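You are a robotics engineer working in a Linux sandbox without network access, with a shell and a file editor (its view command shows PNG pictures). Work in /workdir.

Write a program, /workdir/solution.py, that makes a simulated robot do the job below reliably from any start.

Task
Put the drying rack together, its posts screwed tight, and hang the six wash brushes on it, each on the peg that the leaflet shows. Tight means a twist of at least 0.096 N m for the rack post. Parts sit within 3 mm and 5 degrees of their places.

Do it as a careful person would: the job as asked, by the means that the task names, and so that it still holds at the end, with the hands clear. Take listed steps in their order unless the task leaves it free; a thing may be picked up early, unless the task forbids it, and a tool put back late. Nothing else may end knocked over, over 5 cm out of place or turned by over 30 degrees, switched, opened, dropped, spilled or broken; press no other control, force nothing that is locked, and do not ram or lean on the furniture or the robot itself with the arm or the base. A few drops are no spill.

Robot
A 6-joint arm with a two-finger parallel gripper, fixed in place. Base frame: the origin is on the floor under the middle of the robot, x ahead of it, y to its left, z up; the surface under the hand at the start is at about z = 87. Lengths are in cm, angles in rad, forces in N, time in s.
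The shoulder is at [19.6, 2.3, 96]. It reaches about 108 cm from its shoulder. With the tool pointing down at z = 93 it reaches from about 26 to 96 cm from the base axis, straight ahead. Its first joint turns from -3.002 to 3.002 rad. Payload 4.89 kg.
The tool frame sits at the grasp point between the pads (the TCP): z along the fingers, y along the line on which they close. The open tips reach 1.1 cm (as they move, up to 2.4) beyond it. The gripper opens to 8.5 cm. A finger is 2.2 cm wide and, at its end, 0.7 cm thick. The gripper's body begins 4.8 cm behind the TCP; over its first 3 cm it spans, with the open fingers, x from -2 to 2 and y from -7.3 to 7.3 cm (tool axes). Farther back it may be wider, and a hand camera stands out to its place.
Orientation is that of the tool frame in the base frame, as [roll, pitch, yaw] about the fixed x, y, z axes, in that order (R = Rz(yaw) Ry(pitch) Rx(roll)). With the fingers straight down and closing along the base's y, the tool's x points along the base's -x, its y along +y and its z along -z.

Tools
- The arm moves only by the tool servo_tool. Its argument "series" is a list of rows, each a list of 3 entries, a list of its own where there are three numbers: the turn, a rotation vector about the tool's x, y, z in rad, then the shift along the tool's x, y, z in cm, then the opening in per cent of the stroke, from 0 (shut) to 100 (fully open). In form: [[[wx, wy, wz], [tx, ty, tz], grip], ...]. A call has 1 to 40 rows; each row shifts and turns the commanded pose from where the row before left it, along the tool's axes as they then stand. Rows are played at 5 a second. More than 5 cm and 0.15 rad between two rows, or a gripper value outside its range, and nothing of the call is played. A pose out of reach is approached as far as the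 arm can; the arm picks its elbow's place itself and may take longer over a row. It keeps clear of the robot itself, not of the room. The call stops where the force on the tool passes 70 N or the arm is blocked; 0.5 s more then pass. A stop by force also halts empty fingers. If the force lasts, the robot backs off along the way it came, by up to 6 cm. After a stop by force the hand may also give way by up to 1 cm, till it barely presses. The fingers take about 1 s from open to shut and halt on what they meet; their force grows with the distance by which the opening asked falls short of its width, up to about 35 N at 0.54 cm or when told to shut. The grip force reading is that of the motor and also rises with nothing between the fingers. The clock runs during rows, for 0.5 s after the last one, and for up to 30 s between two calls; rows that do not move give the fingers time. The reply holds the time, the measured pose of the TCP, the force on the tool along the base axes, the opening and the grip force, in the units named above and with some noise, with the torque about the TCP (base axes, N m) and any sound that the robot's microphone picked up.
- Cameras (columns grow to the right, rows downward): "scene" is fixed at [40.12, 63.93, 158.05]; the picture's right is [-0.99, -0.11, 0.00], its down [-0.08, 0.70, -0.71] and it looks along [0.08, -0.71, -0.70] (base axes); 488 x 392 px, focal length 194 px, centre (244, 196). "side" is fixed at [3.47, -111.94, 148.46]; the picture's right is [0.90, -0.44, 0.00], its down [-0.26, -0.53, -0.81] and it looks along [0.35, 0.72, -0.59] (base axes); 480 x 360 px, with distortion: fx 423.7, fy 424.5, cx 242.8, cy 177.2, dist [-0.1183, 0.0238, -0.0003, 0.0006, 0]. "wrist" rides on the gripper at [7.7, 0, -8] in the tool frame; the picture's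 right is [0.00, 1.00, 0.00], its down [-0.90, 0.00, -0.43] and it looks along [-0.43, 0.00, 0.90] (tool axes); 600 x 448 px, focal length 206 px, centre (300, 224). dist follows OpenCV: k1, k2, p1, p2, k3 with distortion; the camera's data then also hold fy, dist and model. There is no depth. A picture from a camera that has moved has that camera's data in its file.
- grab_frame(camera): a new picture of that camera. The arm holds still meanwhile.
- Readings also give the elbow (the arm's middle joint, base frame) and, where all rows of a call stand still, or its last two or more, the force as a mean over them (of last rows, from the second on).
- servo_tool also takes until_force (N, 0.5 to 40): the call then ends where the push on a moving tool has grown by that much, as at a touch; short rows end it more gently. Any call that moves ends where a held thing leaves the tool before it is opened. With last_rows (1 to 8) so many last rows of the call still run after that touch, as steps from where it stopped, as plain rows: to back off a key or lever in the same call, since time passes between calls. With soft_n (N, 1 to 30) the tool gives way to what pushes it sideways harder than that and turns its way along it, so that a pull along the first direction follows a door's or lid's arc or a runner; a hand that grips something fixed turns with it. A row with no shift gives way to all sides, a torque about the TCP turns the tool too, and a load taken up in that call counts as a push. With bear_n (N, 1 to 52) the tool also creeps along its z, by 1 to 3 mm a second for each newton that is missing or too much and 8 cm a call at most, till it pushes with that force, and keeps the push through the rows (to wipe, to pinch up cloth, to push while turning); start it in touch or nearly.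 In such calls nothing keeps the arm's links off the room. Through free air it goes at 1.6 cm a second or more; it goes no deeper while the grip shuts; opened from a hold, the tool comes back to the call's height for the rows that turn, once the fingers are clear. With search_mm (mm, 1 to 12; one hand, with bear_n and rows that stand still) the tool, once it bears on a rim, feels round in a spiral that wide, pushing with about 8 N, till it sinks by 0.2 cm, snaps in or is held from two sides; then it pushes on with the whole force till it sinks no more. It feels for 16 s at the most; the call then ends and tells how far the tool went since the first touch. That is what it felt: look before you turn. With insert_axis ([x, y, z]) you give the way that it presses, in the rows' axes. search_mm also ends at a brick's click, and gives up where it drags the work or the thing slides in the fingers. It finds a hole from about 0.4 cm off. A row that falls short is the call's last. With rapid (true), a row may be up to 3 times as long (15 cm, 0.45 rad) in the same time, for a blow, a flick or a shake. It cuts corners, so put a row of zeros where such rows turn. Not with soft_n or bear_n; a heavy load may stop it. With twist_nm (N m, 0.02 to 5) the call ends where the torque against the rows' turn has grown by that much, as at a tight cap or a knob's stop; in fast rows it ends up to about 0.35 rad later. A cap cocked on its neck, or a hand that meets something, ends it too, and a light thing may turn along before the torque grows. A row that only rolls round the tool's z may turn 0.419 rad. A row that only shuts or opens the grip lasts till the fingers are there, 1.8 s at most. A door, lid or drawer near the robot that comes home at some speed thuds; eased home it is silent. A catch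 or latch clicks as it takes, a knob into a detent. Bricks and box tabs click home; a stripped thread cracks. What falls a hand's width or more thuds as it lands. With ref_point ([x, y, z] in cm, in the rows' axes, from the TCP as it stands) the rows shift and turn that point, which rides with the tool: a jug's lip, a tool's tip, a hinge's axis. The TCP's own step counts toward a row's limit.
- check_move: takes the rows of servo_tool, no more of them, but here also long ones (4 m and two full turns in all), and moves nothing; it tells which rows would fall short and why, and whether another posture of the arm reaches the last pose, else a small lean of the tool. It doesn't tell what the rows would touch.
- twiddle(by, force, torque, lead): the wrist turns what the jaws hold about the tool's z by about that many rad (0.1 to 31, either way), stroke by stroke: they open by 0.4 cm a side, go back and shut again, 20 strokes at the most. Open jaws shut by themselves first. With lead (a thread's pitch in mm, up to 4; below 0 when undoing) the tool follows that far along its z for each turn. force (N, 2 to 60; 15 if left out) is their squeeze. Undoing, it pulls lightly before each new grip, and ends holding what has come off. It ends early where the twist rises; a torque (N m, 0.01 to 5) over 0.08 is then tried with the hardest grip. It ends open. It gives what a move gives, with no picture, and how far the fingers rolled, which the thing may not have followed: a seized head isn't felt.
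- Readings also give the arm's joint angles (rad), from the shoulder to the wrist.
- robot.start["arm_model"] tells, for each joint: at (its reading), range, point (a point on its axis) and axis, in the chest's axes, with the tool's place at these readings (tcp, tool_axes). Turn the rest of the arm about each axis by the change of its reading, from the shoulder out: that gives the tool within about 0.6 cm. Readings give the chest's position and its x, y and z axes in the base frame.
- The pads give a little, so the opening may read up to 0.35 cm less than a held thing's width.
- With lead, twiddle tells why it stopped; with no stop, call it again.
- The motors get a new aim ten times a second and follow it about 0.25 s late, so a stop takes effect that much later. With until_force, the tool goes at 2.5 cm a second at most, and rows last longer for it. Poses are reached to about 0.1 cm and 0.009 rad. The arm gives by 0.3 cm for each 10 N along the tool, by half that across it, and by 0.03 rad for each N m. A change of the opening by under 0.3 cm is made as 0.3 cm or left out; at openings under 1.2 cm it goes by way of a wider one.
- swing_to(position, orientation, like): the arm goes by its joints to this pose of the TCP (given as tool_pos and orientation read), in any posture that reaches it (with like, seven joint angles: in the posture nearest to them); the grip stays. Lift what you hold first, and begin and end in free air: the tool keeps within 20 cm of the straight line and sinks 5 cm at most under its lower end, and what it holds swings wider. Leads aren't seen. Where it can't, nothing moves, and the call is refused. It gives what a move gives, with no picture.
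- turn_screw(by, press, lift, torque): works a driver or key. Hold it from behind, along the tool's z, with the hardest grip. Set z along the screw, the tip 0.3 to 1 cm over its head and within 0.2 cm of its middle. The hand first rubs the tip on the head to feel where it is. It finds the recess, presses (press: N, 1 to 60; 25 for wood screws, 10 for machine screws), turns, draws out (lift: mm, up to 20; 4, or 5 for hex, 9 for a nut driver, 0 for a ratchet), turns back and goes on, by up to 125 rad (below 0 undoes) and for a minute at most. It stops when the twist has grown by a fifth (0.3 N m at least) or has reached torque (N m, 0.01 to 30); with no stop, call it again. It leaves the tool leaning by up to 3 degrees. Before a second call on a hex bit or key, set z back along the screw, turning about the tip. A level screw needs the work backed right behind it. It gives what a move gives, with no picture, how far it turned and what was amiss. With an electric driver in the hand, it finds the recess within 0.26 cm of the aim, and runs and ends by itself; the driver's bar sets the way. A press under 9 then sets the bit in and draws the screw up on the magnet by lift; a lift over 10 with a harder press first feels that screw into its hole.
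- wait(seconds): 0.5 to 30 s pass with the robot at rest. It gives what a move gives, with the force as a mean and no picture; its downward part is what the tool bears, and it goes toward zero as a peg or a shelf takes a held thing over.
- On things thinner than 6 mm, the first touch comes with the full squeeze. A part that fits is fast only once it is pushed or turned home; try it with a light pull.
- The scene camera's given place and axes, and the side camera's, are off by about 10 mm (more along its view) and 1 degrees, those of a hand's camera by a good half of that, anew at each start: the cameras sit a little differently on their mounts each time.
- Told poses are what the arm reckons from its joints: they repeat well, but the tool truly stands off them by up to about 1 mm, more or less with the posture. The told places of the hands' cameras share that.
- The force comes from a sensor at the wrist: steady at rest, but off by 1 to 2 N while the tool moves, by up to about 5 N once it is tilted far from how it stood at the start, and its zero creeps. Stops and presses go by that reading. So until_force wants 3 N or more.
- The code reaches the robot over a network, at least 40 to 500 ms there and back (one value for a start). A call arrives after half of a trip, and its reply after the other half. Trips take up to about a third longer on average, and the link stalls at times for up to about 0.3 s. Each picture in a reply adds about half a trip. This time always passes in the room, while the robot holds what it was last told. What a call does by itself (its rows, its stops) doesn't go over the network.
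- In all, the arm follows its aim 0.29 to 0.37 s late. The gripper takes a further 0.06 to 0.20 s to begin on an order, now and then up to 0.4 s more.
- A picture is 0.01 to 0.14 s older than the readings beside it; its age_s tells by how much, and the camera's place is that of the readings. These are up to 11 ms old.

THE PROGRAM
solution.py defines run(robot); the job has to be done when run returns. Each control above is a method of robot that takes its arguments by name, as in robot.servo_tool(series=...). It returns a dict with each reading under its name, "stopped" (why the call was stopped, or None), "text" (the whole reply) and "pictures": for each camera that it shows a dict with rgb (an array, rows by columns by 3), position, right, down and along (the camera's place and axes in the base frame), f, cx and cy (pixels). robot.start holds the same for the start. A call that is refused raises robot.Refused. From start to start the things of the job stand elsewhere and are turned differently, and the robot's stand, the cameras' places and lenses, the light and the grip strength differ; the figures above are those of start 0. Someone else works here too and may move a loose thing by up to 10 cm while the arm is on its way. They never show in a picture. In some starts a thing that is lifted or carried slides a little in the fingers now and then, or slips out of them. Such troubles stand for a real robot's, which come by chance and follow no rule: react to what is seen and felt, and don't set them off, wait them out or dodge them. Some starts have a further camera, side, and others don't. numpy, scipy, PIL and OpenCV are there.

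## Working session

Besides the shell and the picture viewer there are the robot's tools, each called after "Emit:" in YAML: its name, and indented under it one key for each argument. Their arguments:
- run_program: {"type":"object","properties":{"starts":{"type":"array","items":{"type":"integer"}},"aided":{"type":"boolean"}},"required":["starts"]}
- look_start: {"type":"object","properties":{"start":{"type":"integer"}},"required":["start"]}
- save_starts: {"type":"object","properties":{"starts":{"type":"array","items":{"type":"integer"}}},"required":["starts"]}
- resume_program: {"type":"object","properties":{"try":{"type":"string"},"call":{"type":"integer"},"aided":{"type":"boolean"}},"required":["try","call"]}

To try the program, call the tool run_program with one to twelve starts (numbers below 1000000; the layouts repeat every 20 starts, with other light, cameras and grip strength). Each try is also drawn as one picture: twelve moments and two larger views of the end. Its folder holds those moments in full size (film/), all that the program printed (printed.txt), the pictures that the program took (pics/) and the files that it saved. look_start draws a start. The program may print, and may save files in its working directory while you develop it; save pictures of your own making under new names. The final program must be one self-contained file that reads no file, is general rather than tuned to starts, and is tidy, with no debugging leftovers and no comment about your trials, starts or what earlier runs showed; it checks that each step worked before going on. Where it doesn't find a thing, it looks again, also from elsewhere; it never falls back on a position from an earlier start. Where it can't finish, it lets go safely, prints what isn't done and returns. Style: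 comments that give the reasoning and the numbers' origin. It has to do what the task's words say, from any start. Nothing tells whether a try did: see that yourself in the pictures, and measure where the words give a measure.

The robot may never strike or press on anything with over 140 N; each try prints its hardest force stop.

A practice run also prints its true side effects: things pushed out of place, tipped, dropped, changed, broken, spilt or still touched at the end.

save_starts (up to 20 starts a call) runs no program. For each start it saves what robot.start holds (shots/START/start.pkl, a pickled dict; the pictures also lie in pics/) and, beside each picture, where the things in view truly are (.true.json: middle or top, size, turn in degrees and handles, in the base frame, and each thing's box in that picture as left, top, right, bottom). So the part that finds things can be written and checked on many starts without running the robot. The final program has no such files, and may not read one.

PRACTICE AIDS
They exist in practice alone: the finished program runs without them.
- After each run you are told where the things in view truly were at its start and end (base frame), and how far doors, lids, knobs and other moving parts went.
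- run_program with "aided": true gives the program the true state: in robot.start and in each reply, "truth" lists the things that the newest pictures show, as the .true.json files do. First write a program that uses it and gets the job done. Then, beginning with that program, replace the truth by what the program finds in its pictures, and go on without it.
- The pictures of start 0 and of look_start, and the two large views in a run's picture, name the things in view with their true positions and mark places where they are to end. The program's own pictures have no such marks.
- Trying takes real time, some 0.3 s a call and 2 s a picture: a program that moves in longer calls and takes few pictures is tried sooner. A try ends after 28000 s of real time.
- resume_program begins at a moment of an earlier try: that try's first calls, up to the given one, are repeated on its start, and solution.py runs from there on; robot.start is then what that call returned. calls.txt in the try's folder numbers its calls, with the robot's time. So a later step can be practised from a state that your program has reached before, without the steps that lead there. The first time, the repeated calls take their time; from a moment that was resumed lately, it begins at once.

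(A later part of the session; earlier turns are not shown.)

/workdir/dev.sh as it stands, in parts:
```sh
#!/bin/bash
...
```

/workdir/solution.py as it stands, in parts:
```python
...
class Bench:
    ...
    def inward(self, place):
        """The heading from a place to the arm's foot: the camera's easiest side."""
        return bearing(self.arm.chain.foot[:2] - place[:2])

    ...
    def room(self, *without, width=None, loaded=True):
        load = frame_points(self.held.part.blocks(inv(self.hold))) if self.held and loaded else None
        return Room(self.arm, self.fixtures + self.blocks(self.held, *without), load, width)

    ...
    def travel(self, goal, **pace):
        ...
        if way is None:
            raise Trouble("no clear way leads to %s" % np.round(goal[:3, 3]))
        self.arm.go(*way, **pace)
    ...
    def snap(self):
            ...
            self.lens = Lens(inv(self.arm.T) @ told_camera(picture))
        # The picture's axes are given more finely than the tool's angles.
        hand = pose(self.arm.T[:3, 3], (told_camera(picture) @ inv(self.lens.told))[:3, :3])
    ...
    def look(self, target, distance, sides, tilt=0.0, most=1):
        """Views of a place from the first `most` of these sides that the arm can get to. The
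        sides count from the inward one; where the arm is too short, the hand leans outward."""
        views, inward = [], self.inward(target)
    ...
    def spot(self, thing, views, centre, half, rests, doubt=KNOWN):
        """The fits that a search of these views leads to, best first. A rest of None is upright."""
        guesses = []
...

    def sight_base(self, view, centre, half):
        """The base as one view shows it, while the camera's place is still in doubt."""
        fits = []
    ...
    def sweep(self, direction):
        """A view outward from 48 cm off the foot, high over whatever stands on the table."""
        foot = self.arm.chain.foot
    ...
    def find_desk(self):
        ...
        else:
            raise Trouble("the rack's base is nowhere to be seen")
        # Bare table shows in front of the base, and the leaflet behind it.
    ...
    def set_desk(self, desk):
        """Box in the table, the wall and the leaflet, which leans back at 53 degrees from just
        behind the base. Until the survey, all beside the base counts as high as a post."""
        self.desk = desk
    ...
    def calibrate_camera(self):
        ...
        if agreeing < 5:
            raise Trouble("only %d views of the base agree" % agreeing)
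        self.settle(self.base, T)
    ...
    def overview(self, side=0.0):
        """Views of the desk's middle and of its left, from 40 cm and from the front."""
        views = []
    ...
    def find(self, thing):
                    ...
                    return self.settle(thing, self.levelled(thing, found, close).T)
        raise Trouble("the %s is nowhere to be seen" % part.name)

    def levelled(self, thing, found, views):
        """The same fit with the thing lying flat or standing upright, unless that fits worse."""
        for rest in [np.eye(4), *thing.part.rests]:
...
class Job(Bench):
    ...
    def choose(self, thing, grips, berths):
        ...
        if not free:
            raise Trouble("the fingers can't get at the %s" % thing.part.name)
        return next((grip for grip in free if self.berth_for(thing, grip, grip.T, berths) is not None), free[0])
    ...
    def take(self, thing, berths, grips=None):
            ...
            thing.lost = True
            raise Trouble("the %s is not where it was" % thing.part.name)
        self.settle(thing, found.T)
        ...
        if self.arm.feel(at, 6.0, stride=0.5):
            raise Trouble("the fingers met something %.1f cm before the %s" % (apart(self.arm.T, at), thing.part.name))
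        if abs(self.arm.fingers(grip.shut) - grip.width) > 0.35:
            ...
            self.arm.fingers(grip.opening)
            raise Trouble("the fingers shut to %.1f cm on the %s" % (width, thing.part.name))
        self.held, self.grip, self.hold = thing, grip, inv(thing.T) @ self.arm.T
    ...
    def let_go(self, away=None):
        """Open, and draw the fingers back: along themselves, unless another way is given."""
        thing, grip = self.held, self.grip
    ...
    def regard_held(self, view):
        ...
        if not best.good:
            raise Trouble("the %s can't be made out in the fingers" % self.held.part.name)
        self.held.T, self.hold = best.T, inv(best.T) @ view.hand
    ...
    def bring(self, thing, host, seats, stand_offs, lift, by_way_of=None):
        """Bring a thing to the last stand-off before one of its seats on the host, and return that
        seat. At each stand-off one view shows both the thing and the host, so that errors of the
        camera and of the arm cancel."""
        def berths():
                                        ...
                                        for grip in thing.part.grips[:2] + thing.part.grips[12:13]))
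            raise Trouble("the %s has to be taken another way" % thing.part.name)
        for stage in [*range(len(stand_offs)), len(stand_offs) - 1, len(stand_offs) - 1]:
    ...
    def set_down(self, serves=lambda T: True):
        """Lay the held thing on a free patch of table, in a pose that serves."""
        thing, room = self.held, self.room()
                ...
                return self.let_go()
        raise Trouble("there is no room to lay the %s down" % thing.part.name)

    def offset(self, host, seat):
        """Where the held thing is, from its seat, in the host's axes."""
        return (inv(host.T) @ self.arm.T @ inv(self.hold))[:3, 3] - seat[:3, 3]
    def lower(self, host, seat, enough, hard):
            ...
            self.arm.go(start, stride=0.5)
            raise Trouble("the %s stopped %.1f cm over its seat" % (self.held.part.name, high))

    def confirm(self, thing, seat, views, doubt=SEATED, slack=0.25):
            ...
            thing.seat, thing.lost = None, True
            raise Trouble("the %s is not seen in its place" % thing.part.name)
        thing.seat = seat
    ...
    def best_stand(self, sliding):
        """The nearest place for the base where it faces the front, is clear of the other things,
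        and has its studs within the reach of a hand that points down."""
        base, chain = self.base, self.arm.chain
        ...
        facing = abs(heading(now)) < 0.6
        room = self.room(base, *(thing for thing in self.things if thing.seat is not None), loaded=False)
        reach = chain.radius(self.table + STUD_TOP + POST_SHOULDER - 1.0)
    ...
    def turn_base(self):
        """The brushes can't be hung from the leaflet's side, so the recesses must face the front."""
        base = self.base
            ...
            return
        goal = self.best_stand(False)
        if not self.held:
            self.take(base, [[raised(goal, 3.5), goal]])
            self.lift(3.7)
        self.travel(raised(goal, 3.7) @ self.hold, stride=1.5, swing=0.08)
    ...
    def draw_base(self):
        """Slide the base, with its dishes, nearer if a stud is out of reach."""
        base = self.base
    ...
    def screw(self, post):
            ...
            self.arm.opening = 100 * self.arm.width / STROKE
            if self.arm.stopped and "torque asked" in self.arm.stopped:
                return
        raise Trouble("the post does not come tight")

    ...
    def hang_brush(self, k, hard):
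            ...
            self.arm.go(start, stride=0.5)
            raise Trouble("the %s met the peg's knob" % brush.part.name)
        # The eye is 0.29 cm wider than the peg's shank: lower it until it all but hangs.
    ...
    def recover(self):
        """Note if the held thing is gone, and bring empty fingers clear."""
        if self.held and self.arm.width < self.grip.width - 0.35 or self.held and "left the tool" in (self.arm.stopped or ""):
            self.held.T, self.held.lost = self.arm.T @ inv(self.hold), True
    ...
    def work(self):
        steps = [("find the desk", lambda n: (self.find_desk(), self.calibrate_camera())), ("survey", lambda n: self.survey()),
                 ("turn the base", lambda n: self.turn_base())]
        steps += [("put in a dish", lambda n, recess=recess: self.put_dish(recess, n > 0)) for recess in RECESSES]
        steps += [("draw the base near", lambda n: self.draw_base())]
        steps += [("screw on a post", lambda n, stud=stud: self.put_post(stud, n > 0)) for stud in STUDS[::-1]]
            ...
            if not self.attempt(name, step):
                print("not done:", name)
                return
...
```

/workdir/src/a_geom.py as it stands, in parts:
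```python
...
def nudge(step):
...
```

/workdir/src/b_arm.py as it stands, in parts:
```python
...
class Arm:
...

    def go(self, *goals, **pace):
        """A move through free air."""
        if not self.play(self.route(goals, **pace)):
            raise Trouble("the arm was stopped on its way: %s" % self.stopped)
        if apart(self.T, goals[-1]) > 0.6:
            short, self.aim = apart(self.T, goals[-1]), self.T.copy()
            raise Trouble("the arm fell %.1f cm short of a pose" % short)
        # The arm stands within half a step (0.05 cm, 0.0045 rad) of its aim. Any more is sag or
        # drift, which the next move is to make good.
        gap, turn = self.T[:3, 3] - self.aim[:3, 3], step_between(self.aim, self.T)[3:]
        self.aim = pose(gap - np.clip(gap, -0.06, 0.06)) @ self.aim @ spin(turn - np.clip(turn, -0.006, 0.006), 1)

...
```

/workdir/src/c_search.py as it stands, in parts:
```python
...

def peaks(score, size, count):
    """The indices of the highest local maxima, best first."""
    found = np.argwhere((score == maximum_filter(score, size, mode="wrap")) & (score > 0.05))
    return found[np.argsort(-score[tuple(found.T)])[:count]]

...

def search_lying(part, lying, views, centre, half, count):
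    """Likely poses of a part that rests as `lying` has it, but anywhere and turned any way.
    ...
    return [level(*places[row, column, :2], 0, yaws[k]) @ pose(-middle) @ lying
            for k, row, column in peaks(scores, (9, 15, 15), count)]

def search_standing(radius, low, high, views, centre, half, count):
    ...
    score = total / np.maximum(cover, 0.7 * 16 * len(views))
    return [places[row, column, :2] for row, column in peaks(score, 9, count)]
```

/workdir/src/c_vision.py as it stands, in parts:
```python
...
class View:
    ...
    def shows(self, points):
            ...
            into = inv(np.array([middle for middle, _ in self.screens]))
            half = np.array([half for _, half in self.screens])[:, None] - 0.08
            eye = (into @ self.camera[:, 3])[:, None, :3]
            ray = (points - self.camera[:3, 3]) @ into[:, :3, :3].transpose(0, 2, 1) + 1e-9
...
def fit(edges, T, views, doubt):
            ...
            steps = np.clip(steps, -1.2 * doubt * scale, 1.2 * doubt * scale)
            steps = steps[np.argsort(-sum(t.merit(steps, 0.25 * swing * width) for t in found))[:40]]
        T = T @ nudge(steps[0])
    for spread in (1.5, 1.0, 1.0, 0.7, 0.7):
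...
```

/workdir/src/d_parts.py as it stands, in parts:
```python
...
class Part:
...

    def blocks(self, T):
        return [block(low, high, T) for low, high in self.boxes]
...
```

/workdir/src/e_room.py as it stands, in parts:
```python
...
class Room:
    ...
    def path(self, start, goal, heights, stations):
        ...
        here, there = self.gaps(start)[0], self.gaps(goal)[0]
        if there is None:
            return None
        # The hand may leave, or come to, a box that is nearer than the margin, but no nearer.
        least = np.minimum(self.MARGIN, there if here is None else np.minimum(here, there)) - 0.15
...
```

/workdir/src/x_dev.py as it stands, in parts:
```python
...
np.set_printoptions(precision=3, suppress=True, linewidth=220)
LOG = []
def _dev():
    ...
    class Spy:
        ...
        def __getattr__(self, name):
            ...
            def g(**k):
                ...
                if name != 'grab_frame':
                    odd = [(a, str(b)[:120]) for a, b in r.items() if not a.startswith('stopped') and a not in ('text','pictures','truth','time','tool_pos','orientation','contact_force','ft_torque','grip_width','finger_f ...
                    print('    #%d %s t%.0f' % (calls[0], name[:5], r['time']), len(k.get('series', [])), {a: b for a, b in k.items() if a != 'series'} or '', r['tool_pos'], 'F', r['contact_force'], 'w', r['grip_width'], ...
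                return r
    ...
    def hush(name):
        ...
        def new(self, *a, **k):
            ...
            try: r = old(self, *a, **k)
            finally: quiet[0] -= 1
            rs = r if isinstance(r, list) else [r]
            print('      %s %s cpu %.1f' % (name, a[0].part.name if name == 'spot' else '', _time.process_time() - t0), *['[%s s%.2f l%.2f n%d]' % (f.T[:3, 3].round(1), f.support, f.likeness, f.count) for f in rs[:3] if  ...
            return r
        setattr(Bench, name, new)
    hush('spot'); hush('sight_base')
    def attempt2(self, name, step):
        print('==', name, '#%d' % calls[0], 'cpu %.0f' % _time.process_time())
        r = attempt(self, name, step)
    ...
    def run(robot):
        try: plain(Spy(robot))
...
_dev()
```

View /workdir/my/s.png

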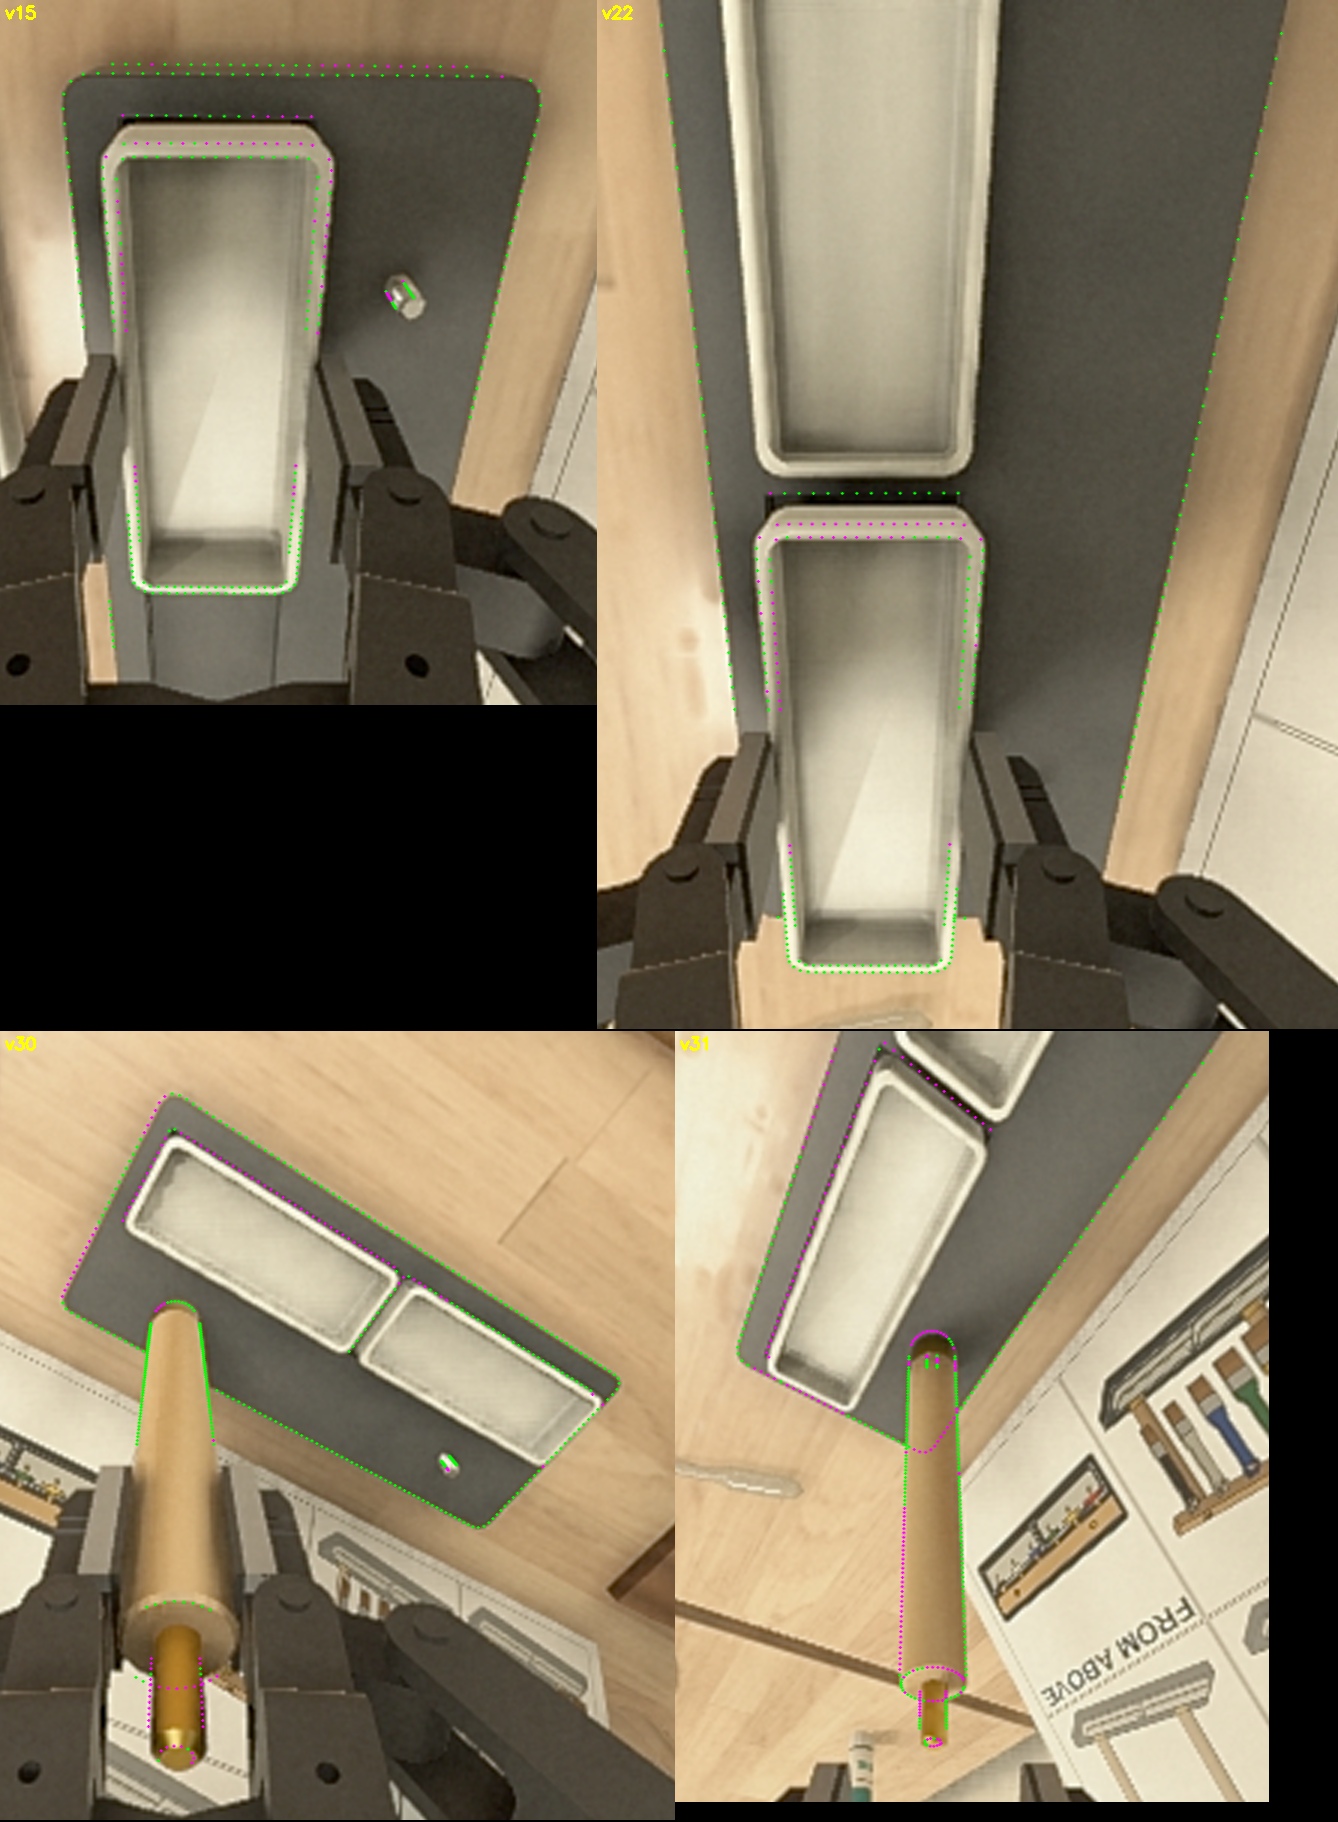

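```bash
cd /workdir; python3 - <<'E'
s=open('src/c_vision.py').read()
s=s.replace('''            half = np.array([half for _, half in self.screens])[:, None] - 0.08
''','''            # A point right beside a box's outline would be drawn onto that outline.
            half = np.array([half for _, half in self.screens])[:, None] + 0.12
''')
s=s.replace('''            steps = steps[np.argsort(-sum(t.merit(steps, 0.25 * swing * width) for t in found))[:40]]
''','''            merit = sum(t.merit(steps, 0.25 * swing * width) for t in found)
            steps = steps[np.argsort(1.5 * ((steps / np.maximum(doubt, 1e-6)) ** 2).sum(1) - merit)[:40]]
''')
open('src/c_vision.py','w').write(s)

s=open('src/b_arm.py').read()
old=s[s.index("    def go(self"):s.index("        # The arm stands within")]
new='''    def go(self, *goals, **pace):
        """A move through free air. If it meets something, the hand goes a little way back."""
        poses = [self.aim] + self.route(goals, **pace)
        if not self.play(poses[1:]) or apart(self.T, goals[-1]) > 0.6:
            why = self.stopped or "it fell %.1f cm short" % apart(self.T, goals[-1])
            self.aim = self.T.copy()
            if norm(self.force) > 20 or "force" in why:
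                came = poses[:1 + int(np.argmin([norm(step_between(self.T, T) * (1, 1, 1, 20, 20, 20)) for T in poses]))]
                self.play(self.route(came[-2:][::-1], stride=1.0))
            raise Trouble("the arm did not get through: %s" % why.split(";")[0])
'''
s=s.replace(old,new)
open('src/b_arm.py','w').write(s)

s=open('src/e_room.py').read()
s=s.replace('''        if there is None:
            return None
''','''        if there is None or there.min() < -0.1:
            return None
''')
open('src/e_room.py','w').write(s)

s=open('src/d_parts.py').read()
s=s.replace('''    def blocks(self, T):''','''    def astray(self, A, B):
        """How far the part at pose A is from filling its place at pose B."""
        return norm(apply(A, self.paint)[:, None] - apply(B, self.paint), axis=2).min(1).max()

    def blocks(self, T):''')
open('src/d_parts.py','w').write(s)
E
cat > src/f_bench.py <<'E'


# ---------------------------------------------------------------------------------------------
# The bench: what is known to be where, how to get about, and how to look for things.
# ---------------------------------------------------------------------------------------------
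# A doubt of a pose is four numbers: sideways and up in cm, tilt and turn in rad. One view tells
# little about depth, so a thing whose height is known is fitted in its plane only.
IN_PLANE = (0.4, 0.0, 0.0, 0.04)


class Thing:
    def __init__(self, part):
        self.part = part
        self.T = None  # where it was last seen
        self.lost = True  # it isn't known to be there now
        self.seat = None  # its pose in the base's axes, once it is seen in its place
        self.tight = False  # of a post: the twist was felt

    @property
    def middle(self):
        return apply(self.T, self.part.middle)


class Bench:
    def __init__(self, robot):
        self.robot, self.arm = robot, Arm(robot)
        self.lens = None
        self.base, self.rail, self.holder = Thing(BASE), Thing(RAIL), Thing(HOLDER)
        self.dishes, self.posts = [Thing(DISH), Thing(DISH)], [Thing(POST), Thing(POST)]
        self.brushes = [Thing(part) for part in BRUSHES]
        self.things = [self.base, *self.posts, self.holder, *self.dishes, self.rail, *self.brushes]
        self.held = self.grip = self.hold = None  # the thing in the hand, and the tool in its axes
        # The desk's axes are those of the base as first found, with y toward the leaflet. Until
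        # then the whole table counts as filled to the leaflet's height, 26.5 cm.
        self.desk = shift(z=87.0)
        self.fixtures = [block((-200, -200, -50), (200, 200, 27.5), self.desk)]
        self.rest_bars = {}

    @property
    def table(self):
        return self.desk[2, 3]

    def inward(self, place):
        """The heading from a place to the arm's foot: the camera's easiest side."""
        return bearing(self.arm.chain.foot[:2] - place[:2])

    def from_front(self, place):
        """The side, counted from the inward one, that is the desk's front."""
        return wrap(heading(self.desk) - np.pi / 2 - self.inward(place))

    # Getting about.

    def blocks(self, *without):
        return [one for thing in self.things if thing.T is not None and thing not in without
                for one in thing.part.blocks(thing.T)]

    def room(self, *without, width=None, loaded=True):
        load = frame_points(self.held.part.blocks(inv(self.hold))) if self.held and loaded else None
        return Room(self.arm, self.fixtures + sum(self.rest_bars.values(), []) + self.blocks(self.held, *without), load, width)

    def way_to(self, goal):
        foot = self.arm.chain.foot
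        middle = bearing(goal[:3, 3] + self.arm.aim[:3, 3] - 2 * foot)
        stations = [apply(self.desk, (0, -12, 0))[:2], foot[:2] + 50 * np.array([np.cos(middle), np.sin(middle)])]
        return self.room().path(self.arm.aim, goal, self.table + np.array([6, 8, 11, 15, 20, 25, 31]), stations)

    def travel(self, goal, **pace):
        way = self.way_to(goal)
        if way is None:
            raise Trouble("no clear way leads to %s" % np.round(goal[:3, 3]))
        self.arm.go(*way, **pace)

    # Looking.

    def snap(self):
        picture = self.robot.grab_frame(camera="wrist")["pictures"]["wrist"]
        if self.lens is None:
            self.lens = Lens(inv(self.arm.T) @ told_camera(picture))
        # The picture's axes are given more finely than the tool's angles.
        hand = pose(self.arm.T[:3, 3], (told_camera(picture) @ inv(self.lens.told))[:3, :3])
        if self.held:
            self.held.T = hand @ inv(self.hold)
        return View(picture, hand, self.arm.width, self.lens)

    def look(self, target, distance, sides, tilt=0.0, most=1):
        """Views of a place from the first `most` of these sides that the arm can get to. The
        sides count from the inward one; where the arm is too short, the hand leans outward."""
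        views, inward = [], self.inward(target)
        for side in sides:
            room = self.room()
            turns = (spin(apply(spin(Z, inward), Y), away) @ hand_turn(inward + side, tilt) for away in (0.0, 0.2, 0.4, 0.6))
            poses = (gaze(self.lens.mount, target, turn, distance) for turn in turns)
            ways = (self.way_to(T) for T in poses if room.gap(T, shift(z=-2) @ T) > 2.0)
            way = next((way for way in ways if way), None)
            if way:
                self.arm.go(*way)
                views.append(self.snap())
            if len(views) == most:
                break
        return views

    def measure(self, thing, T, views, doubt, pivot=None):
        """Fit a thing near T. The doubt holds about its middle, or, as six numbers, in the axes
        of a given pivot. Posts that are screwed on count as part of the base."""
        part, own = thing.part, [thing]
        table = part.edges.table
        if thing is self.base:
            own += [post for post in self.posts if post.seat is not None]
            table = np.vstack([table] + [moved(post.seat, POST.edges.table) for post in own[1:]])
        if pivot is None:
            pivot, doubt = pose(part.middle, T[:3, :3].T), np.array(doubt)[[0, 0, 1, 2, 2, 3]]
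        screens = self.blocks(*own, *(other for other in self.things if other.lost))
        views = [view.behind(screens) for view in views]
        found = fit(Edges(moved(inv(pivot), table)), T @ pivot, views, doubt)
        found.T = found.T @ inv(pivot)
        paint = apply(found.T, part.paint)
        agree = [one for view in views for one in part.likeness(tone(view.colours(paint)) - view.wood)[view.shows(paint)]]
        found.likeness = np.sum(agree) / max(len(agree), 4)
        return found

    def settle(self, thing, T):
        """Note where a thing is. What sits on the base goes with it, and a brush that lies at
        the rest's height tells where the rest's bars are."""
        thing.T, thing.lost = T, False
        for other in self.things:
            if thing is self.base and other.seat is not None:
                other.T = T @ other.seat
        if thing in self.brushes and lean(T) < 0.03 and abs(T[2, 3] - self.table - ON_REST) < 0.15:
            self.rest_bars[thing] = [block(low, high, T) for low, high in REST_BARS]

    def plausible(self, thing, T):
        """On the desk, not one of the leaflet's drawings, and not in the place of its twin."""
        middle = apply(T, thing.part.middle)
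        x, y, _ = apply(inv(self.desk), middle)
        twins = [other for other in self.things if other.part is thing.part and other is not thing and not other.lost]
        return (-55 < x < 35 and -35 < y < (5.5 if abs(x) < 18 else 28)
                and all(norm(twin.middle - middle) > 1.5 for twin in twins))

    def spot(self, thing, views, centre, half, rests, doubt=IN_PLANE):
        """The fits that a search of these views leads to, best first. A rest of None is upright."""
        fits = []
        for rest in rests:
            if rest is None:
                places = search_standing(0.99, self.table + 4, self.table + 16, views, centre, half)
                guesses = [shift(x, y, self.table + HOLDER_TOP) for x, y in places]
            else:
                guesses = search_lying(thing.part, shift(z=self.table) @ rest, views, centre, half)
            fits += [self.measure(thing, T, views, doubt) for T in [T for T in guesses if self.plausible(thing, T)][:6]]
        return sorted(fits, key=lambda found: -found.merit)

    # Finding the desk, and the camera's true place.

    def sight_base(self, view, centre, half):
        """The base as one view shows it, while the camera's place is still in doubt."""
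        guesses = search_lying(BASE, shift(z=self.table), [view], centre, half)[:4]
        fits = []
        for T in guesses + [self.base.T] * (not self.base.lost):
            T = self.measure(self.base, T, [view], (1.2, 2.0, 0.015, 0.03)).T
            fits.append(self.measure(self.base, T, [view], (0.1, 0.1, 0.1, 0.01, 0.01, 0.01), np.eye(4)))
        return max([found for found in fits if found.count > 200], key=lambda found: found.merit, default=Fit(None))

    def sweep(self, direction):
        """A view outward from 48 cm off the foot, high over whatever stands on the table."""
        foot = self.arm.chain.foot
        place = (foot[0] + 48 * np.cos(direction), foot[1] + 48 * np.sin(direction), self.table + 31)
        way = self.way_to(pose(place, hand_turn(direction + np.pi, -0.2)[:3, :3]))
        if way:
            self.arm.go(*way)
        return self.snap() if way else None

    def find_desk(self):
        foot = self.arm.chain.foot
        first = bearing(self.arm.T[:3, 3] - foot)
        self.base.lost = True
        for swing in (0.0, 0.5, -0.5, 1.0, -1.0, 1.5, -1.5, 2.0, -2.0):
            view = self.sweep(first + swing)
            if view is None:
                continue
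            eye, along = view.camera[:3, 3], view.camera[:3, 2]
            found = self.sight_base(view, eye + along * (self.table - eye[2]) / along[2], 45)
            if found.good:
                view = self.sweep(bearing(found.T[:3, 3] - foot)) or view
                found = self.sight_base(view, found.T[:3, 3], 20)
            if found.merit > 0.6:
                break
        else:
            raise Trouble("the rack's base is nowhere to be seen")
        # Bare table shows in front of the base, and the leaflet behind it.
        T = level(*found.T[:2, 3], self.table, heading(found.T))
        patch = box(np.linspace(-12, 12, 25), np.linspace(-20, -7, 14), (0,))

        def woodiness(desk):
            places = apply(desk, patch)
            hue = (tone(view.colours(places)) - view.wood)[view.shows(places), 1:]
            return np.sum(norm(hue, axis=1) < 0.07) / max(len(hue), 20)

        self.set_desk(max((T, T @ spin(Z, np.pi)), key=woodiness))
        self.settle(self.base, T)
        self.calibrate_camera()

    def set_desk(self, desk):
        """Box in the table, the wall and the leaflet, which leans back at 53 degrees from just
        behind the base. Until the survey, all to the left of the base counts as high as a post."""
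        self.desk = desk
        self.fixtures = [block((-200, -32, -50), (200, 40, 0), desk), block((-200, 28, 0), (200, 60, 100), desk),
                         block((-27, 0, -20), (27, 36, 0), desk @ shift(y=6) @ spin(X, np.radians(53))),
                         block((-55, -14, 0), (-16, 30, 20.5), desk)]

    def calibrate_camera(self):
        """Sight the base from several sides, tilts and distances; from afar first, as the
        camera's error may put the base 3 cm from where it seems to be."""
        base, views = self.base, []
        for distance, tilt, sides, most in ((32, 0.0, (0, 1.6, -1.6, 0.9, -0.9), 3), (28, 0.45, (0.3, -0.8, 1.2), 1),
                                            (18, 0.0, (-1.2, 1.2, 0, 2.0, -2.0), 2), (18, 0.45, (0.8, -0.5, 0), 1),
                                            (20, -0.25, (0, 0.8, -0.8), 1)):
            new = self.look(base.middle - 3 * self.desk[:3, 1], distance, sides, tilt, most)
            sightings = [(view, self.sight_base(view, base.middle, 16)) for view in new]
            sightings = self.sight_again(views, 0.4) + [(view, found) for view, found in sightings if found.merit > 0.6]
            views = [view for view, _ in sightings]
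            if len(sightings) >= 2:
                last = sightings[-1][1].T
                self.settle(base, calibrate(self.lens, level(*last[:2, 3], base.T[2, 3], heading(last)), sightings)[0])
                self.desk = shift(z=base.T[2, 3] - self.table) @ self.desk
        self.lens.doubt_px = 4
        sightings = self.sight_again(views, 0.2)
        T, agreeing = calibrate(self.lens, base.T, sightings) if len(sightings) >= 5 else (None, 0)
        if agreeing < 5:
            self.lens = Lens(self.lens.told)
            self.desk = shift(z=87.0 - self.table) @ self.desk
            raise Trouble("only %d views of the base agree" % agreeing)
        self.settle(base, T)
        self.set_desk(T if T[:3, 1] @ self.desk[:3, 1] > 0 else T @ spin(Z, np.pi))

    def sight_again(self, views, doubt):
        fits = [fit(BASE.edges, self.base.T, [view], np.repeat([doubt, doubt / 40], 3)) for view in views]
        return [(view, found) for view, found in zip(views, fits) if found.merit > 0.6]

    # Finding the things.

    def overview(self, side=0.0):
        """Views of the desk's middle and of its left, from 40 cm and from the front."""
        views = []
        for place, swing in (((-2, -10, 0), 0.0), ((-26, -8, 0), 0.0), ((-18, -6, 0), -1.0)):
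            target = apply(self.desk, place)
            front = self.from_front(target) + swing + side
            views += self.look(target, 40, (front, front + 0.5, front - 0.5, 0.0))
        return views

    def review(self, views, centre, half):
        """Check the loose things that these views show, and search them for those that are missing."""
        loose = [thing for thing in self.things if thing.seat is None and thing not in (self.base, self.held)]
        for thing in loose:
            if not thing.lost:
                found = self.measure(thing, thing.T, views, IN_PLANE)
                thing.lost = found.count > 100 and not found.good
        for thing in loose:
            if thing.lost:
                rest = None if thing in self.posts else shift(z=ON_REST) if thing in self.brushes else np.eye(4)
                fits = self.spot(thing, views, centre, half, [rest])
                if fits and fits[0].merit > 0.58:
                    self.settle(thing, fits[0].T)

    def survey(self):
        self.review(self.overview(), apply(self.desk, (-12, -8, 0)), 36)
        for post in self.posts:
            if post.lost:
                self.find(post)
        # Behind the posts, 6 cm or more from them, stands a jar that is 18 cm high.
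        behind = max(apply(inv(self.desk), post.middle)[1] for post in self.posts) + 5.0
        self.fixtures[-1] = block((-55, behind, 0), (-22, 30, 18.2), self.desk)
        for twins in (self.dishes, self.posts):
            twins.sort(key=lambda thing: np.inf if thing.lost else thing.middle @ self.desk[:3, 0])

    def find(self, thing):
        """Look for a thing that may not be where it was: first round there, then all over the desk."""
        part = thing.part
        rests = [shift(z=z) @ rest for rest in part.rests for z in (0.0, 1.3)] + [None] * (part is POST)
        for attempt in range(4):
            if attempt % 2 == 0 and thing.T is not None:
                centre, half = np.r_[thing.middle[:2], self.table], 22
                views = self.look(centre, 34, np.array([0, 1.0, -1.0, 0.5, -0.5]) + 0.6 * attempt, 0.2, 2)
            else:
                centre, half = apply(self.desk, (-10, -5, 0)), 42
                views = self.overview(0.35 * (attempt - 1))
            if not views:
                continue
            fits = [self.measure(thing, thing.T, views, (0.5, 0.5, 0.05, 0.05))] if thing.T is not None else []
            if not fits or fits[0].merit < 0.6:
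                fits = sorted(fits + self.spot(thing, views, centre, half, rests, (0.6, 0.8, 0.1, 0.05)), key=lambda found: -found.merit)
            for guess in [found for found in fits if found.merit > 0.3][:2]:
                thing.T = guess.T
                close = self.look(thing.middle, 22, (0.8, -0.8, 0, 1.6, -1.6), 0.2 if thing.middle[2] < self.table + 5 else -0.5, 2)
                found = self.measure(thing, guess.T, views + close, (0.5, 0.8, 0.2, 0.05))
                if found.good and (not close or self.measure(thing, found.T, close, (0.1, 0.1, 0.02, 0.01)).good):
                    self.settle(thing, self.levelled(thing, found, close or views).T)
                    return self.review(views, centre, half)
        raise Trouble("the %s is nowhere to be seen" % part.name)

    def levelled(self, thing, found, views):
        """The same fit with the thing lying flat or standing upright, unless that fits worse."""
        middle = pose(apply(found.T, thing.part.middle))
        for rest in [np.eye(4), *thing.part.rests]:
            up = found.T[:3, :3] @ rest[2, :3]
            if up[2] > 0.9:
                T = middle @ spin(unit(np.cross(up, Z)), np.arccos(min(up[2], 1))) @ inv(middle) @ found.T
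                flat = self.measure(thing, T, views, (0.15, 0.15, 0.0, 0.02))
                if flat.merit > self.measure(thing, found.T, views, (0.05, 0.05, 0.01, 0.01)).merit - 0.04:
                    return flat
        return found
E
python3 - <<'E'
s=open('/workdir/src/c_search.py').read()
s=s.replace("def peaks(score, size, count):","def peaks(score, size):").replace("[:count]]","[:40]]").replace(", half, count):",", half):").replace("(9, 15, 15), count)","(9, 15, 15))").replace("peaks(score, 9, count)","peaks(score, 9)")
s=s.replace("(score > 0.05)","(score > -0.15)")
open('/workdir/src/c_search.py','w').write(s)
E
cat > src/g_job.py <<'E'


# ---------------------------------------------------------------------------------------------
# Handling: taking a thing, bringing it to its seat, and letting go.
# ---------------------------------------------------------------------------------------------
def raised(T, height):
    return shift(z=height) @ T


class Handler(Bench):
    """A berth is a list of poses that a thing is to go through, the last being its seat."""

    def free_grips(self, thing, T, grips):
        """The grips that the hand can take on a thing at T, the roomiest first."""
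        rooms = {opening: self.room(thing, width=opening, loaded=False) for opening in {grip.opening for grip in grips}}
        gaps = [min(rooms[grip.opening].gap(T @ grip.T, T @ grip.T @ shift(z=-grip.clear)), 0.7) for grip in grips]
        return [grips[k] for k in np.argsort(np.negative(gaps), kind="stable") if gaps[k] > 0]

    def berth_for(self, thing, grip, hold, berths):
        room = self.room(thing, width=grip.opening, loaded=False)
        return next((k for k, berth in enumerate(berths) if room.gap(*(T @ hold for T in berth)) > 0), None)

    def serving(self, thing, grips, berths):
        return next((grip for grip in grips if self.berth_for(thing, grip, grip.T, berths) is not None), None)

    def take(self, thing, berths, grips=None):
        """Grip a thing, if possible in a way that serves at a berth, after a last close look."""
        free = self.free_grips(thing, thing.T, grips or thing.part.grips)
        if not free:
            thing.lost = True
            raise Trouble("the fingers can't get at the %s" % thing.part.name)
        grip = self.serving(thing, free, berths) or free[0]
        if abs(self.arm.width - grip.opening) > 0.25:
            self.arm.fingers(grip.opening)
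        self.travel(thing.T @ grip.T @ shift(z=-grip.clear))
        found = self.measure(thing, thing.T, [self.snap()], IN_PLANE)
        if found.good:
            self.settle(thing, found.T)
        thing.lost, thing.tight = True, False  # until it is in the hand: a failed grip may shift it
        if not found.good:
            raise Trouble("the %s is not where it was" % thing.part.name)
        at = thing.T @ grip.T
        self.arm.go(at @ shift(z=1.0 - grip.clear), stride=1.0)
        if self.arm.feel(at, 6.0, stride=0.5):
            raise Trouble("the fingers met something %.1f cm before the %s" % (apart(self.arm.T, at), thing.part.name))
        width = self.arm.fingers(grip.shut)
        if abs(width - grip.width) > 0.35:
            self.arm.fingers(grip.opening)
            raise Trouble("the fingers shut to %.1f cm on the %s" % (width, thing.part.name))
        self.held, self.grip, self.hold = thing, grip, inv(thing.T) @ self.arm.T
        thing.lost = False

    def lift(self, height):
        self.arm.go(raised(self.arm.aim, height), stride=0.7)

    def let_go(self, away=None):
        """Open, and draw the fingers back: along themselves, unless another way is given."""
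        thing, grip = self.held, self.grip
        thing.T, thing.lost, self.held = self.arm.T @ inv(self.hold), True, None
        self.arm.fingers(grip.opening)
        self.arm.go(self.arm.aim @ shift(z=-grip.clear) if away is None else pose(away) @ self.arm.aim, stride=1.0)

    def regard_held(self, view):
        """See how the thing sits in the fingers. It can slide along the pads and turn between
        them, but is taken to have done so only if that fits the view clearly better."""
        T, pads = view.hand @ inv(self.hold), self.hold @ shift(z=1.5)
        still = self.measure(self.held, T, [view], (0.15, 0.06, 0.05, 0.006, 0.015, 0.01), pads)
        slid = self.measure(self.held, T, [view], (1.2, 0.1, 1.2, 0.015, 0.25, 0.02), pads)
        found = slid if slid.merit > still.merit + 0.03 else still
        if not found.good:
            raise Trouble("the %s can't be made out in the fingers" % self.held.part.name)
        self.held.T, self.hold = found.T, inv(found.T) @ view.hand

    def regard_host(self, host, view):
        found = self.measure(host, host.T, [view], (0.25, 0, 0, 0.02) if host is self.base else (0.15, 0.1, 0.04, 0.01))
        if not found.good:
            self.base.lost = True
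            raise Trouble("the %s is not where it was" % host.part.name)
        self.settle(host, found.T)

    def bring(self, thing, host, seats, stand_offs, lift, low_over=None):
        """Bring a thing to the last stand-off before one of its seats on the host, and return that
        seat. At each stand-off one view shows both the thing and the host, so that the errors of
        the camera and of the arm cancel."""
        def berths():
            return [[host.T @ shift(*offset) @ seat for offset in [*stand_offs, (0, 0, 0)]] for seat in seats]

        if not self.held:
            self.take(thing, berths())
            self.lift(lift)
        k = self.berth_for(thing, self.grip, self.hold, berths())
        if k is None:
            self.set_down(lambda T: self.serving(thing, self.free_grips(thing, T, thing.part.grips), berths()))
            raise Trouble("the %s has to be taken another way" % thing.part.name)
        if low_over is not None and (self.arm.T @ inv(self.hold))[2, 3] < self.table + 6:
            # Stay low as far as the free table in front of the base: a slip does least harm so.
            via = self.base.T @ low_over @ self.hold
            if self.room().gap(via) > 0.5 and self.way_to(via):
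                self.travel(via)
        last = len(stand_offs) - 1
        for stage in [*range(last + 1), last, last]:
            self.travel(berths()[k][stage] @ self.hold)
            view = self.snap()
            self.regard_held(view)
            self.regard_host(host, view)
            error = step_between(berths()[k][stage], thing.T)
            if stage == last and norm(error[:3]) < 0.25 and norm(error[3:]) < 0.03:
                break
        self.arm.go(berths()[k][last] @ self.hold, stride=0.5)
        # The arm's least turn, 0.009 rad, moves a post's foot by 0.13 cm: make up for it by a shift.
        for _ in range(2):
            error = np.array(stand_offs[last]) - self.offset(host, seats[k])
            if norm(error) > 0.07:
                self.arm.go(pose(host.T[:3, :3] @ error) @ self.arm.aim)
        return seats[k]

    def offset(self, host, seat):
        """Where the held thing is, from its seat, in the host's axes."""
        return (inv(host.T) @ self.arm.T @ inv(self.hold))[:3, 3] - seat[:3, 3]

    def lower(self, seat, enough):
        """Lower the held thing onto its seat on the base, by feel. If it stops higher than
        `enough` it bears on a rim: then feel round for the way in, or else take it up again."""
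        start = self.arm.aim
        self.arm.feel(raised(start, -self.offset(self.base, seat)[2] - 0.4), 4.0, stride=0.2)
        if self.offset(self.base, seat)[2] > enough:
            self.arm.play([], settle=8, bear_n=10, search_mm=4, insert_axis=(-self.arm.aim[2, :3]).tolist())
        if self.arm.width < self.grip.width - 0.35:
            raise Trouble("the %s has left the fingers" % self.held.part.name)
        *aside, high = self.offset(self.base, seat)
        if high > enough or norm(aside) > 0.6:
            self.arm.go(start, stride=0.5)
            raise Trouble("the %s stopped %.1f cm over its seat" % (self.held.part.name, high))

    def set_down(self, serves=lambda T: True):
        """Lay the held thing on a free patch of table, in a pose that serves."""
        thing, room, rest = self.held, self.room(), self.held.part.rests[0]
        for x, y, yaw in itertools.product((0, -5, 5, -10, 10), (-13, -17, -10), ROUND):
            T = self.desk @ level(x, y, 0, yaw + np.pi / 2) @ pose(-apply(rest, thing.part.middle) * (1, 1, 0)) @ rest
            if room.gap(raised(T, 0.4) @ self.hold, raised(T, 3) @ self.hold) > 1.0 and serves(T):
                self.travel(raised(T, 3) @ self.hold)
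                self.arm.feel(raised(T, -0.5) @ self.hold, 4.0)
                return self.let_go()
        raise Trouble("there is no room to lay the %s down" % thing.part.name)

    def recover(self):
        """After trouble: note if the held thing is gone, and bring empty fingers clear."""
        if self.held and (self.arm.width < self.grip.width - 0.35 or "left the tool" in (self.arm.stopped or "")):
            self.held.T, self.held.lost = self.arm.T @ inv(self.hold), True
            self.held = None
        room, back = self.room(), self.arm.aim @ shift(z=-5)
        if not self.held and room.gap(self.arm.aim) < 1.0 and room.gaps(back)[0] is not None:
            self.arm.go(back, stride=1.0)


# ---------------------------------------------------------------------------------------------
# The job.
# ---------------------------------------------------------------------------------------------
TWIST = 0.15  # N m
HANGING = pose(turn=np.c_[Z, -X, -Y])  # a brush with its eye up and its flat side to the front
EYE_PLAY = 0.29  # cm by which a brush's eye hangs below the middle of its peg


class Job(Handler):
    def know(self, thing):
        """Make sure of the base's place, and of this thing's."""
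        for one in (self.base, thing):
            if one.lost:
                self.find(one)

    def seated(self, thing, seat, slack):
        """Whether a thing, where it was last seen, is on this seat; if so, that is noted."""
        if thing is not self.held and not thing.lost and thing.part.astray(thing.T, self.base.T @ seat) < slack:
            thing.seat = seat
        return thing.seat is not None

    def confirm(self, thing, seat, views, slack, doubt=IN_PLANE):
        """Check in these views that a thing that was just let go is on its seat."""
        base = self.measure(self.base, self.base.T, views, (0.15, 0, 0, 0.01))
        if base.good:
            self.settle(self.base, base.T)
        found = self.measure(thing, self.base.T @ seat, views, doubt)
        thing.T, thing.lost = found.T if found.good else thing.T, not found.good
        if not self.seated(thing, seat, slack):
            thing.lost = True
            raise Trouble("the %s is not seen in its place" % thing.part.name)

    # The base.

    def best_stand(self, sliding):
        """The nearest place for the base where it faces the front, is clear of the other things,
        and has its studs within the reach of a hand that points down. None if it is there."""
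        base, chain = self.base, self.arm.chain
        now = inv(self.desk) @ base.T
        facing = abs(heading(now)) < 0.6
        room = self.room(base, *(thing for thing in self.things if thing.seat is not None), loaded=False)
        reach = chain.radius(self.table + STUD_TOP + POST_SHOULDER - 1.0)

        def cost(T):
            short = max(norm(apply(self.desk @ T, (*stud, 0))[:2] - chain.foot[:2]) for stud in STUDS) - reach
            return apart(T, now) + 10 * abs(np.sin(heading(T) - heading(now))) + 20 * max(short, 0)

        def gap(T):
            return room.distances(frame_points(BASE.blocks(self.desk @ T)[:1]))[3:].min()

        # The leaflet may stand askew by a quarter: the more to a side, the more to the front.
        stands = [level(x, y, 0, yaw) for x in np.arange(-10, 11.0) for y in np.arange(-14, 0.1, 0.5)
                  for yaw in np.arange(-3, 4) * 0.1 if y <= -0.25 * abs(x) - 12.2 * abs(yaw) - 0.4]
        least = min(0.7, gap(now)) - 0.1
        for T in sorted(stands, key=cost):
            if facing and cost(now) - cost(T) < 10:
                return None
            between = [now @ nudge(step_between(now, T) * s) for s in np.linspace(0, 1, 8)[1:-1]] if sliding else []
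            if gap(T) > 0.7 and all(gap(step) > least for step in between):
                return self.desk @ T
        return None if facing else base.T @ spin(Z, np.pi)

    def turn_base(self):
        """The brushes can't be hung from the leaflet's side, so the recesses must face the front."""
        base = self.base
        self.know(base)
        if self.held is not base and base.T[:3, 1] @ self.desk[:3, 1] > 0.8:
            return
        goal = self.best_stand(False) or base.T
        if not self.held:
            self.take(base, [[raised(goal, 3.7), goal]])
            self.lift(3.7)
        self.travel(raised(goal, 3.7) @ self.hold, stride=1.5, swing=0.08)
        self.arm.feel(raised(goal, -0.6) @ self.hold, 12.0)
        self.leave_base()

    def draw_base(self):
        """Slide the base, with its dishes, nearer if a stud is out of reach."""
        base = self.base
        for _ in range(3):
            self.know(base)
            goal = self.best_stand(True)
            if goal is None:
                return
            self.take(base, [[goal]], FILLED_BASE_GRIPS)
            self.arm.feel(goal @ self.hold, 30.0, stride=0.5)
            self.leave_base()

    def leave_base(self):
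        base = self.base
        self.let_go()
        self.settle(base, level(*base.T[:2, 3], self.table, heading(base.T)))
        found = self.measure(base, base.T, self.look(base.middle, 20, (0, 0.8, -0.8)), (1.0, 0, 0, 0.08))
        if not found.good:
            base.lost = True
            raise Trouble("the base is not where it was put")
        self.settle(base, found.T)

    # The parts, in the leaflet's order.

    def put_dish(self, k):
        dish, seat = self.dishes[k], shift(*RECESSES[k], RECESS_FLOOR)
        self.know(dish)
        if self.seated(dish, seat, 0.3):
            return
        seats = sorted((seat, seat @ spin(Z, np.pi)), key=lambda T: -(self.base.T @ T)[:3, 0] @ dish.T[:3, 0])
        self.lower(self.bring(dish, self.base, seats, [(0, 0, 1.6)], 2.0), 0.3)
        self.let_go()
        self.confirm(dish, seat, [self.snap()], 0.3)

    def put_post(self, k):
        post, seat = self.posts[k], shift(*STUDS[k], BASE_TOP)
        self.know(post)
        if post.tight and self.seated(post, seat, 0.3):
            return
        # Before it is screwed, the post rests 0.45 cm over its seat; on top of the stud, 1.25 cm.
        if self.held or POST.astray(post.T, self.base.T @ raised(seat, 0.3)) > 1.2:
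            seats = [seat @ spin(Z, turn - np.pi / 2) for turn in ROUND]
            self.lower(self.bring(post, self.base, seats, [(0, 0, 2.2)], 3.0), 0.85)
            if lean(self.arm.T @ DOWN) > 0.04:
                self.let_go()
                raise Trouble("the post stands on its stud, and has to be taken from above")
        else:
            self.take(post, [], POST.grips[:len(ROUND)])
        self.screw(post, self.base.T @ seat)
        views = self.look(apply(post.T, (0, 0, 10)), 24, (0.5, -0.5, 0, 1.0, -1.0), -0.6)
        self.confirm(post, seat, views, 0.3, (0.4, 0, 0, 0))

    def screw(self, post, stud):
        """Centre the hand over the stud, and turn the post that it holds there until it is tight."""
        post.T, post.lost, self.held = stud, True, None
        self.arm.fingers(2.8)
        self.arm.go(level(*stud[:2, 3], self.arm.aim[2, 3], heading(self.arm.aim)) @ DOWN, stride=0.5)
        for _ in range(2):  # the thread has four turns of 1 mm, and a call rolls five
            self.arm.adopt(self.robot.twiddle(by=31, force=25, torque=TWIST, lead=1.0))
            post.tight = "torque asked" in (self.arm.stopped or "")
            if post.tight:
                break
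        self.arm.fingers(3.6)
        self.arm.go(raised(self.arm.aim, 8), stride=1.5)
        if not post.tight:
            raise Trouble("the post does not come tight")

    def put_rail(self):
        rail, seat = self.rail, shift(0, STUDS[0][1], BASE_TOP + POST_SHOULDER)
        self.know(rail)
        if self.seated(rail, seat, 0.3):
            return
        self.bring(rail, self.base, [seat], [(0, -4.0, 2.8), (0, 0, 2.8)], 2.0, shift(0, -11, 2.5))
        self.lower(seat, 0.3)
        self.let_go()
        self.confirm(rail, seat, [self.snap()], 0.3)

    def hang_brush(self, k):
        brush, rail = self.brushes[k], self.rail
        seat = shift(PEGS[k], -RAIL_HALF - PEG_LENGTH / 2, PEG_HEIGHT) @ HANGING
        hung = raised(rail.seat @ seat, -EYE_PLAY)
        self.know(brush)
        if self.seated(brush, hung, 0.7):
            return
        self.bring(brush, rail, [seat], [(0, -3.6, 0), (0, -2.5, 0)], 2.0, level(PEGS[k] / 2, -7.0, 3.0, np.pi / 2))
        start = self.arm.aim
        self.arm.feel(pose(-self.offset(rail, seat)[1] * rail.T[:3, 1]) @ start, 3.0, stride=0.2)
        if self.offset(rail, seat)[1] < -0.3:
            self.arm.go(start, stride=0.5)
            raise Trouble("the %s met the peg's knob" % brush.part.name)
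        self.arm.go(raised(self.arm.aim, 0.07 - EYE_PLAY), stride=0.1)
        self.let_go(-4.0 * rail.T[:3, 1])
        self.confirm(brush, hung, [self.snap()], 0.7, (0.4, 0.15, 0.06, 0.1))

    def attempt(self, name, step, *details):
        for count in range(8):
            try:
                if count:
                    self.recover()
                step(*details)
                return True
            except Trouble as trouble:
                print("%s: %s" % (name, trouble))
        return False

    def work(self):
        steps = [("find the desk", self.find_desk), ("survey", self.survey), ("turn the base", self.turn_base),
                 ("left dish", self.put_dish, 0), ("right dish", self.put_dish, 1), ("draw the base near", self.draw_base),
                 ("right post", self.put_post, 1), ("left post", self.put_post, 0), ("rail", self.put_rail)]
        steps += [(part.name, self.hang_brush, k) for k, part in enumerate(BRUSHES)]
        for step in steps:
            if not self.attempt(*step):
                print("not done:", step[0])
                return
        target = apply(self.base.T, (0, 0, 12))
        self.look(target, 30, self.from_front(target) + np.array([0, 0.4, -0.4]), -0.6)


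def run(robot):
    Job(robot).work()
E
python3 - <<'E'
s=open('/workdir/src/g_job.py').read()
s=s.replace("        goal = self.best_stand(False) or base.T\n","        goal = self.best_stand(False)\n        if goal is None:\n            goal = level(*base.T[:2, 3], self.table, heading(base.T))\n")
s=s.replace('''        rooms = {opening: self.room(thing, width=opening, loaded=False) for opening in {grip.opening for grip in grips}}
''','''        rooms = {opening: self.room(thing, width=opening, loaded=False) for opening in {grip.opening for grip in grips}}
''')
open('/workdir/src/g_job.py','w').write(s)
s=open('/workdir/src/f_bench.py').read()
s=s.replace('''        load = frame_points(self.held.part.blocks(inv(self.hold))) if self.held and loaded else None
''','''        """The room without some things; leaving out the base leaves out what sits on it."""
        if self.base in without:
            without += tuple(thing for thing in self.things if thing.seat is not None)
        load = frame_points(self.held.part.blocks(inv(self.hold))) if self.held and loaded else None
''')
open('/workdir/src/f_bench.py','w').write(s)
s=open('/workdir/src/g_job.py').read()
s=s.replace("room = self.room(base, *(thing for thing in self.things if thing.seat is not None), loaded=False)","room = self.room(base, loaded=False)")
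open('/workdir/src/g_job.py','w').write(s)
s=open('/workdir/src/x_dev.py').read()
s=s.replace('''    def attempt2(self, name, step):''','''    def attempt2(self, name, *step):''').replace("r = attempt(self, name, step)","r = attempt(self, name, *step)")
s=s.replace("    hush('spot'); hush('sight_base')\n","    hush('spot'); hush('sight_base')\n")
s=s.replace("for a, b in k.items() if a != 'series'} or ''","for a, b in k.items() if a not in ('series', 'insert_axis')} or ''")
s=s.replace("        finally: pickle.dump(LOG, open('log.pkl', 'wb'))","        finally:\n            pickle.dump(LOG, open('log.pkl', 'wb')); print('\\n'.join(NOTES)); print(' ' * 1500)")
s=s.replace("LOG = []","LOG = []; NOTES = []")
s=s.replace("        r = attempt(self, name, *step)\n","""        def spy(*a):
            try: step[0](*a)
            except Trouble as t: NOTES.append('#%d %s: %s' % (calls[0], name, t)); raise
        r = attempt(self, name, spy, *step[1:])
""")
s=s.replace("print('\\n'.join(NOTES)); print(' ' * 1500)","print('.' * 1500); print('\\n'.join(NOTES)); print('cpu %.0f' % _time.process_time())")
open('/workdir/src/x_dev.py','w').write(s)
E
./dev.sh
```

```text
(no output)
```

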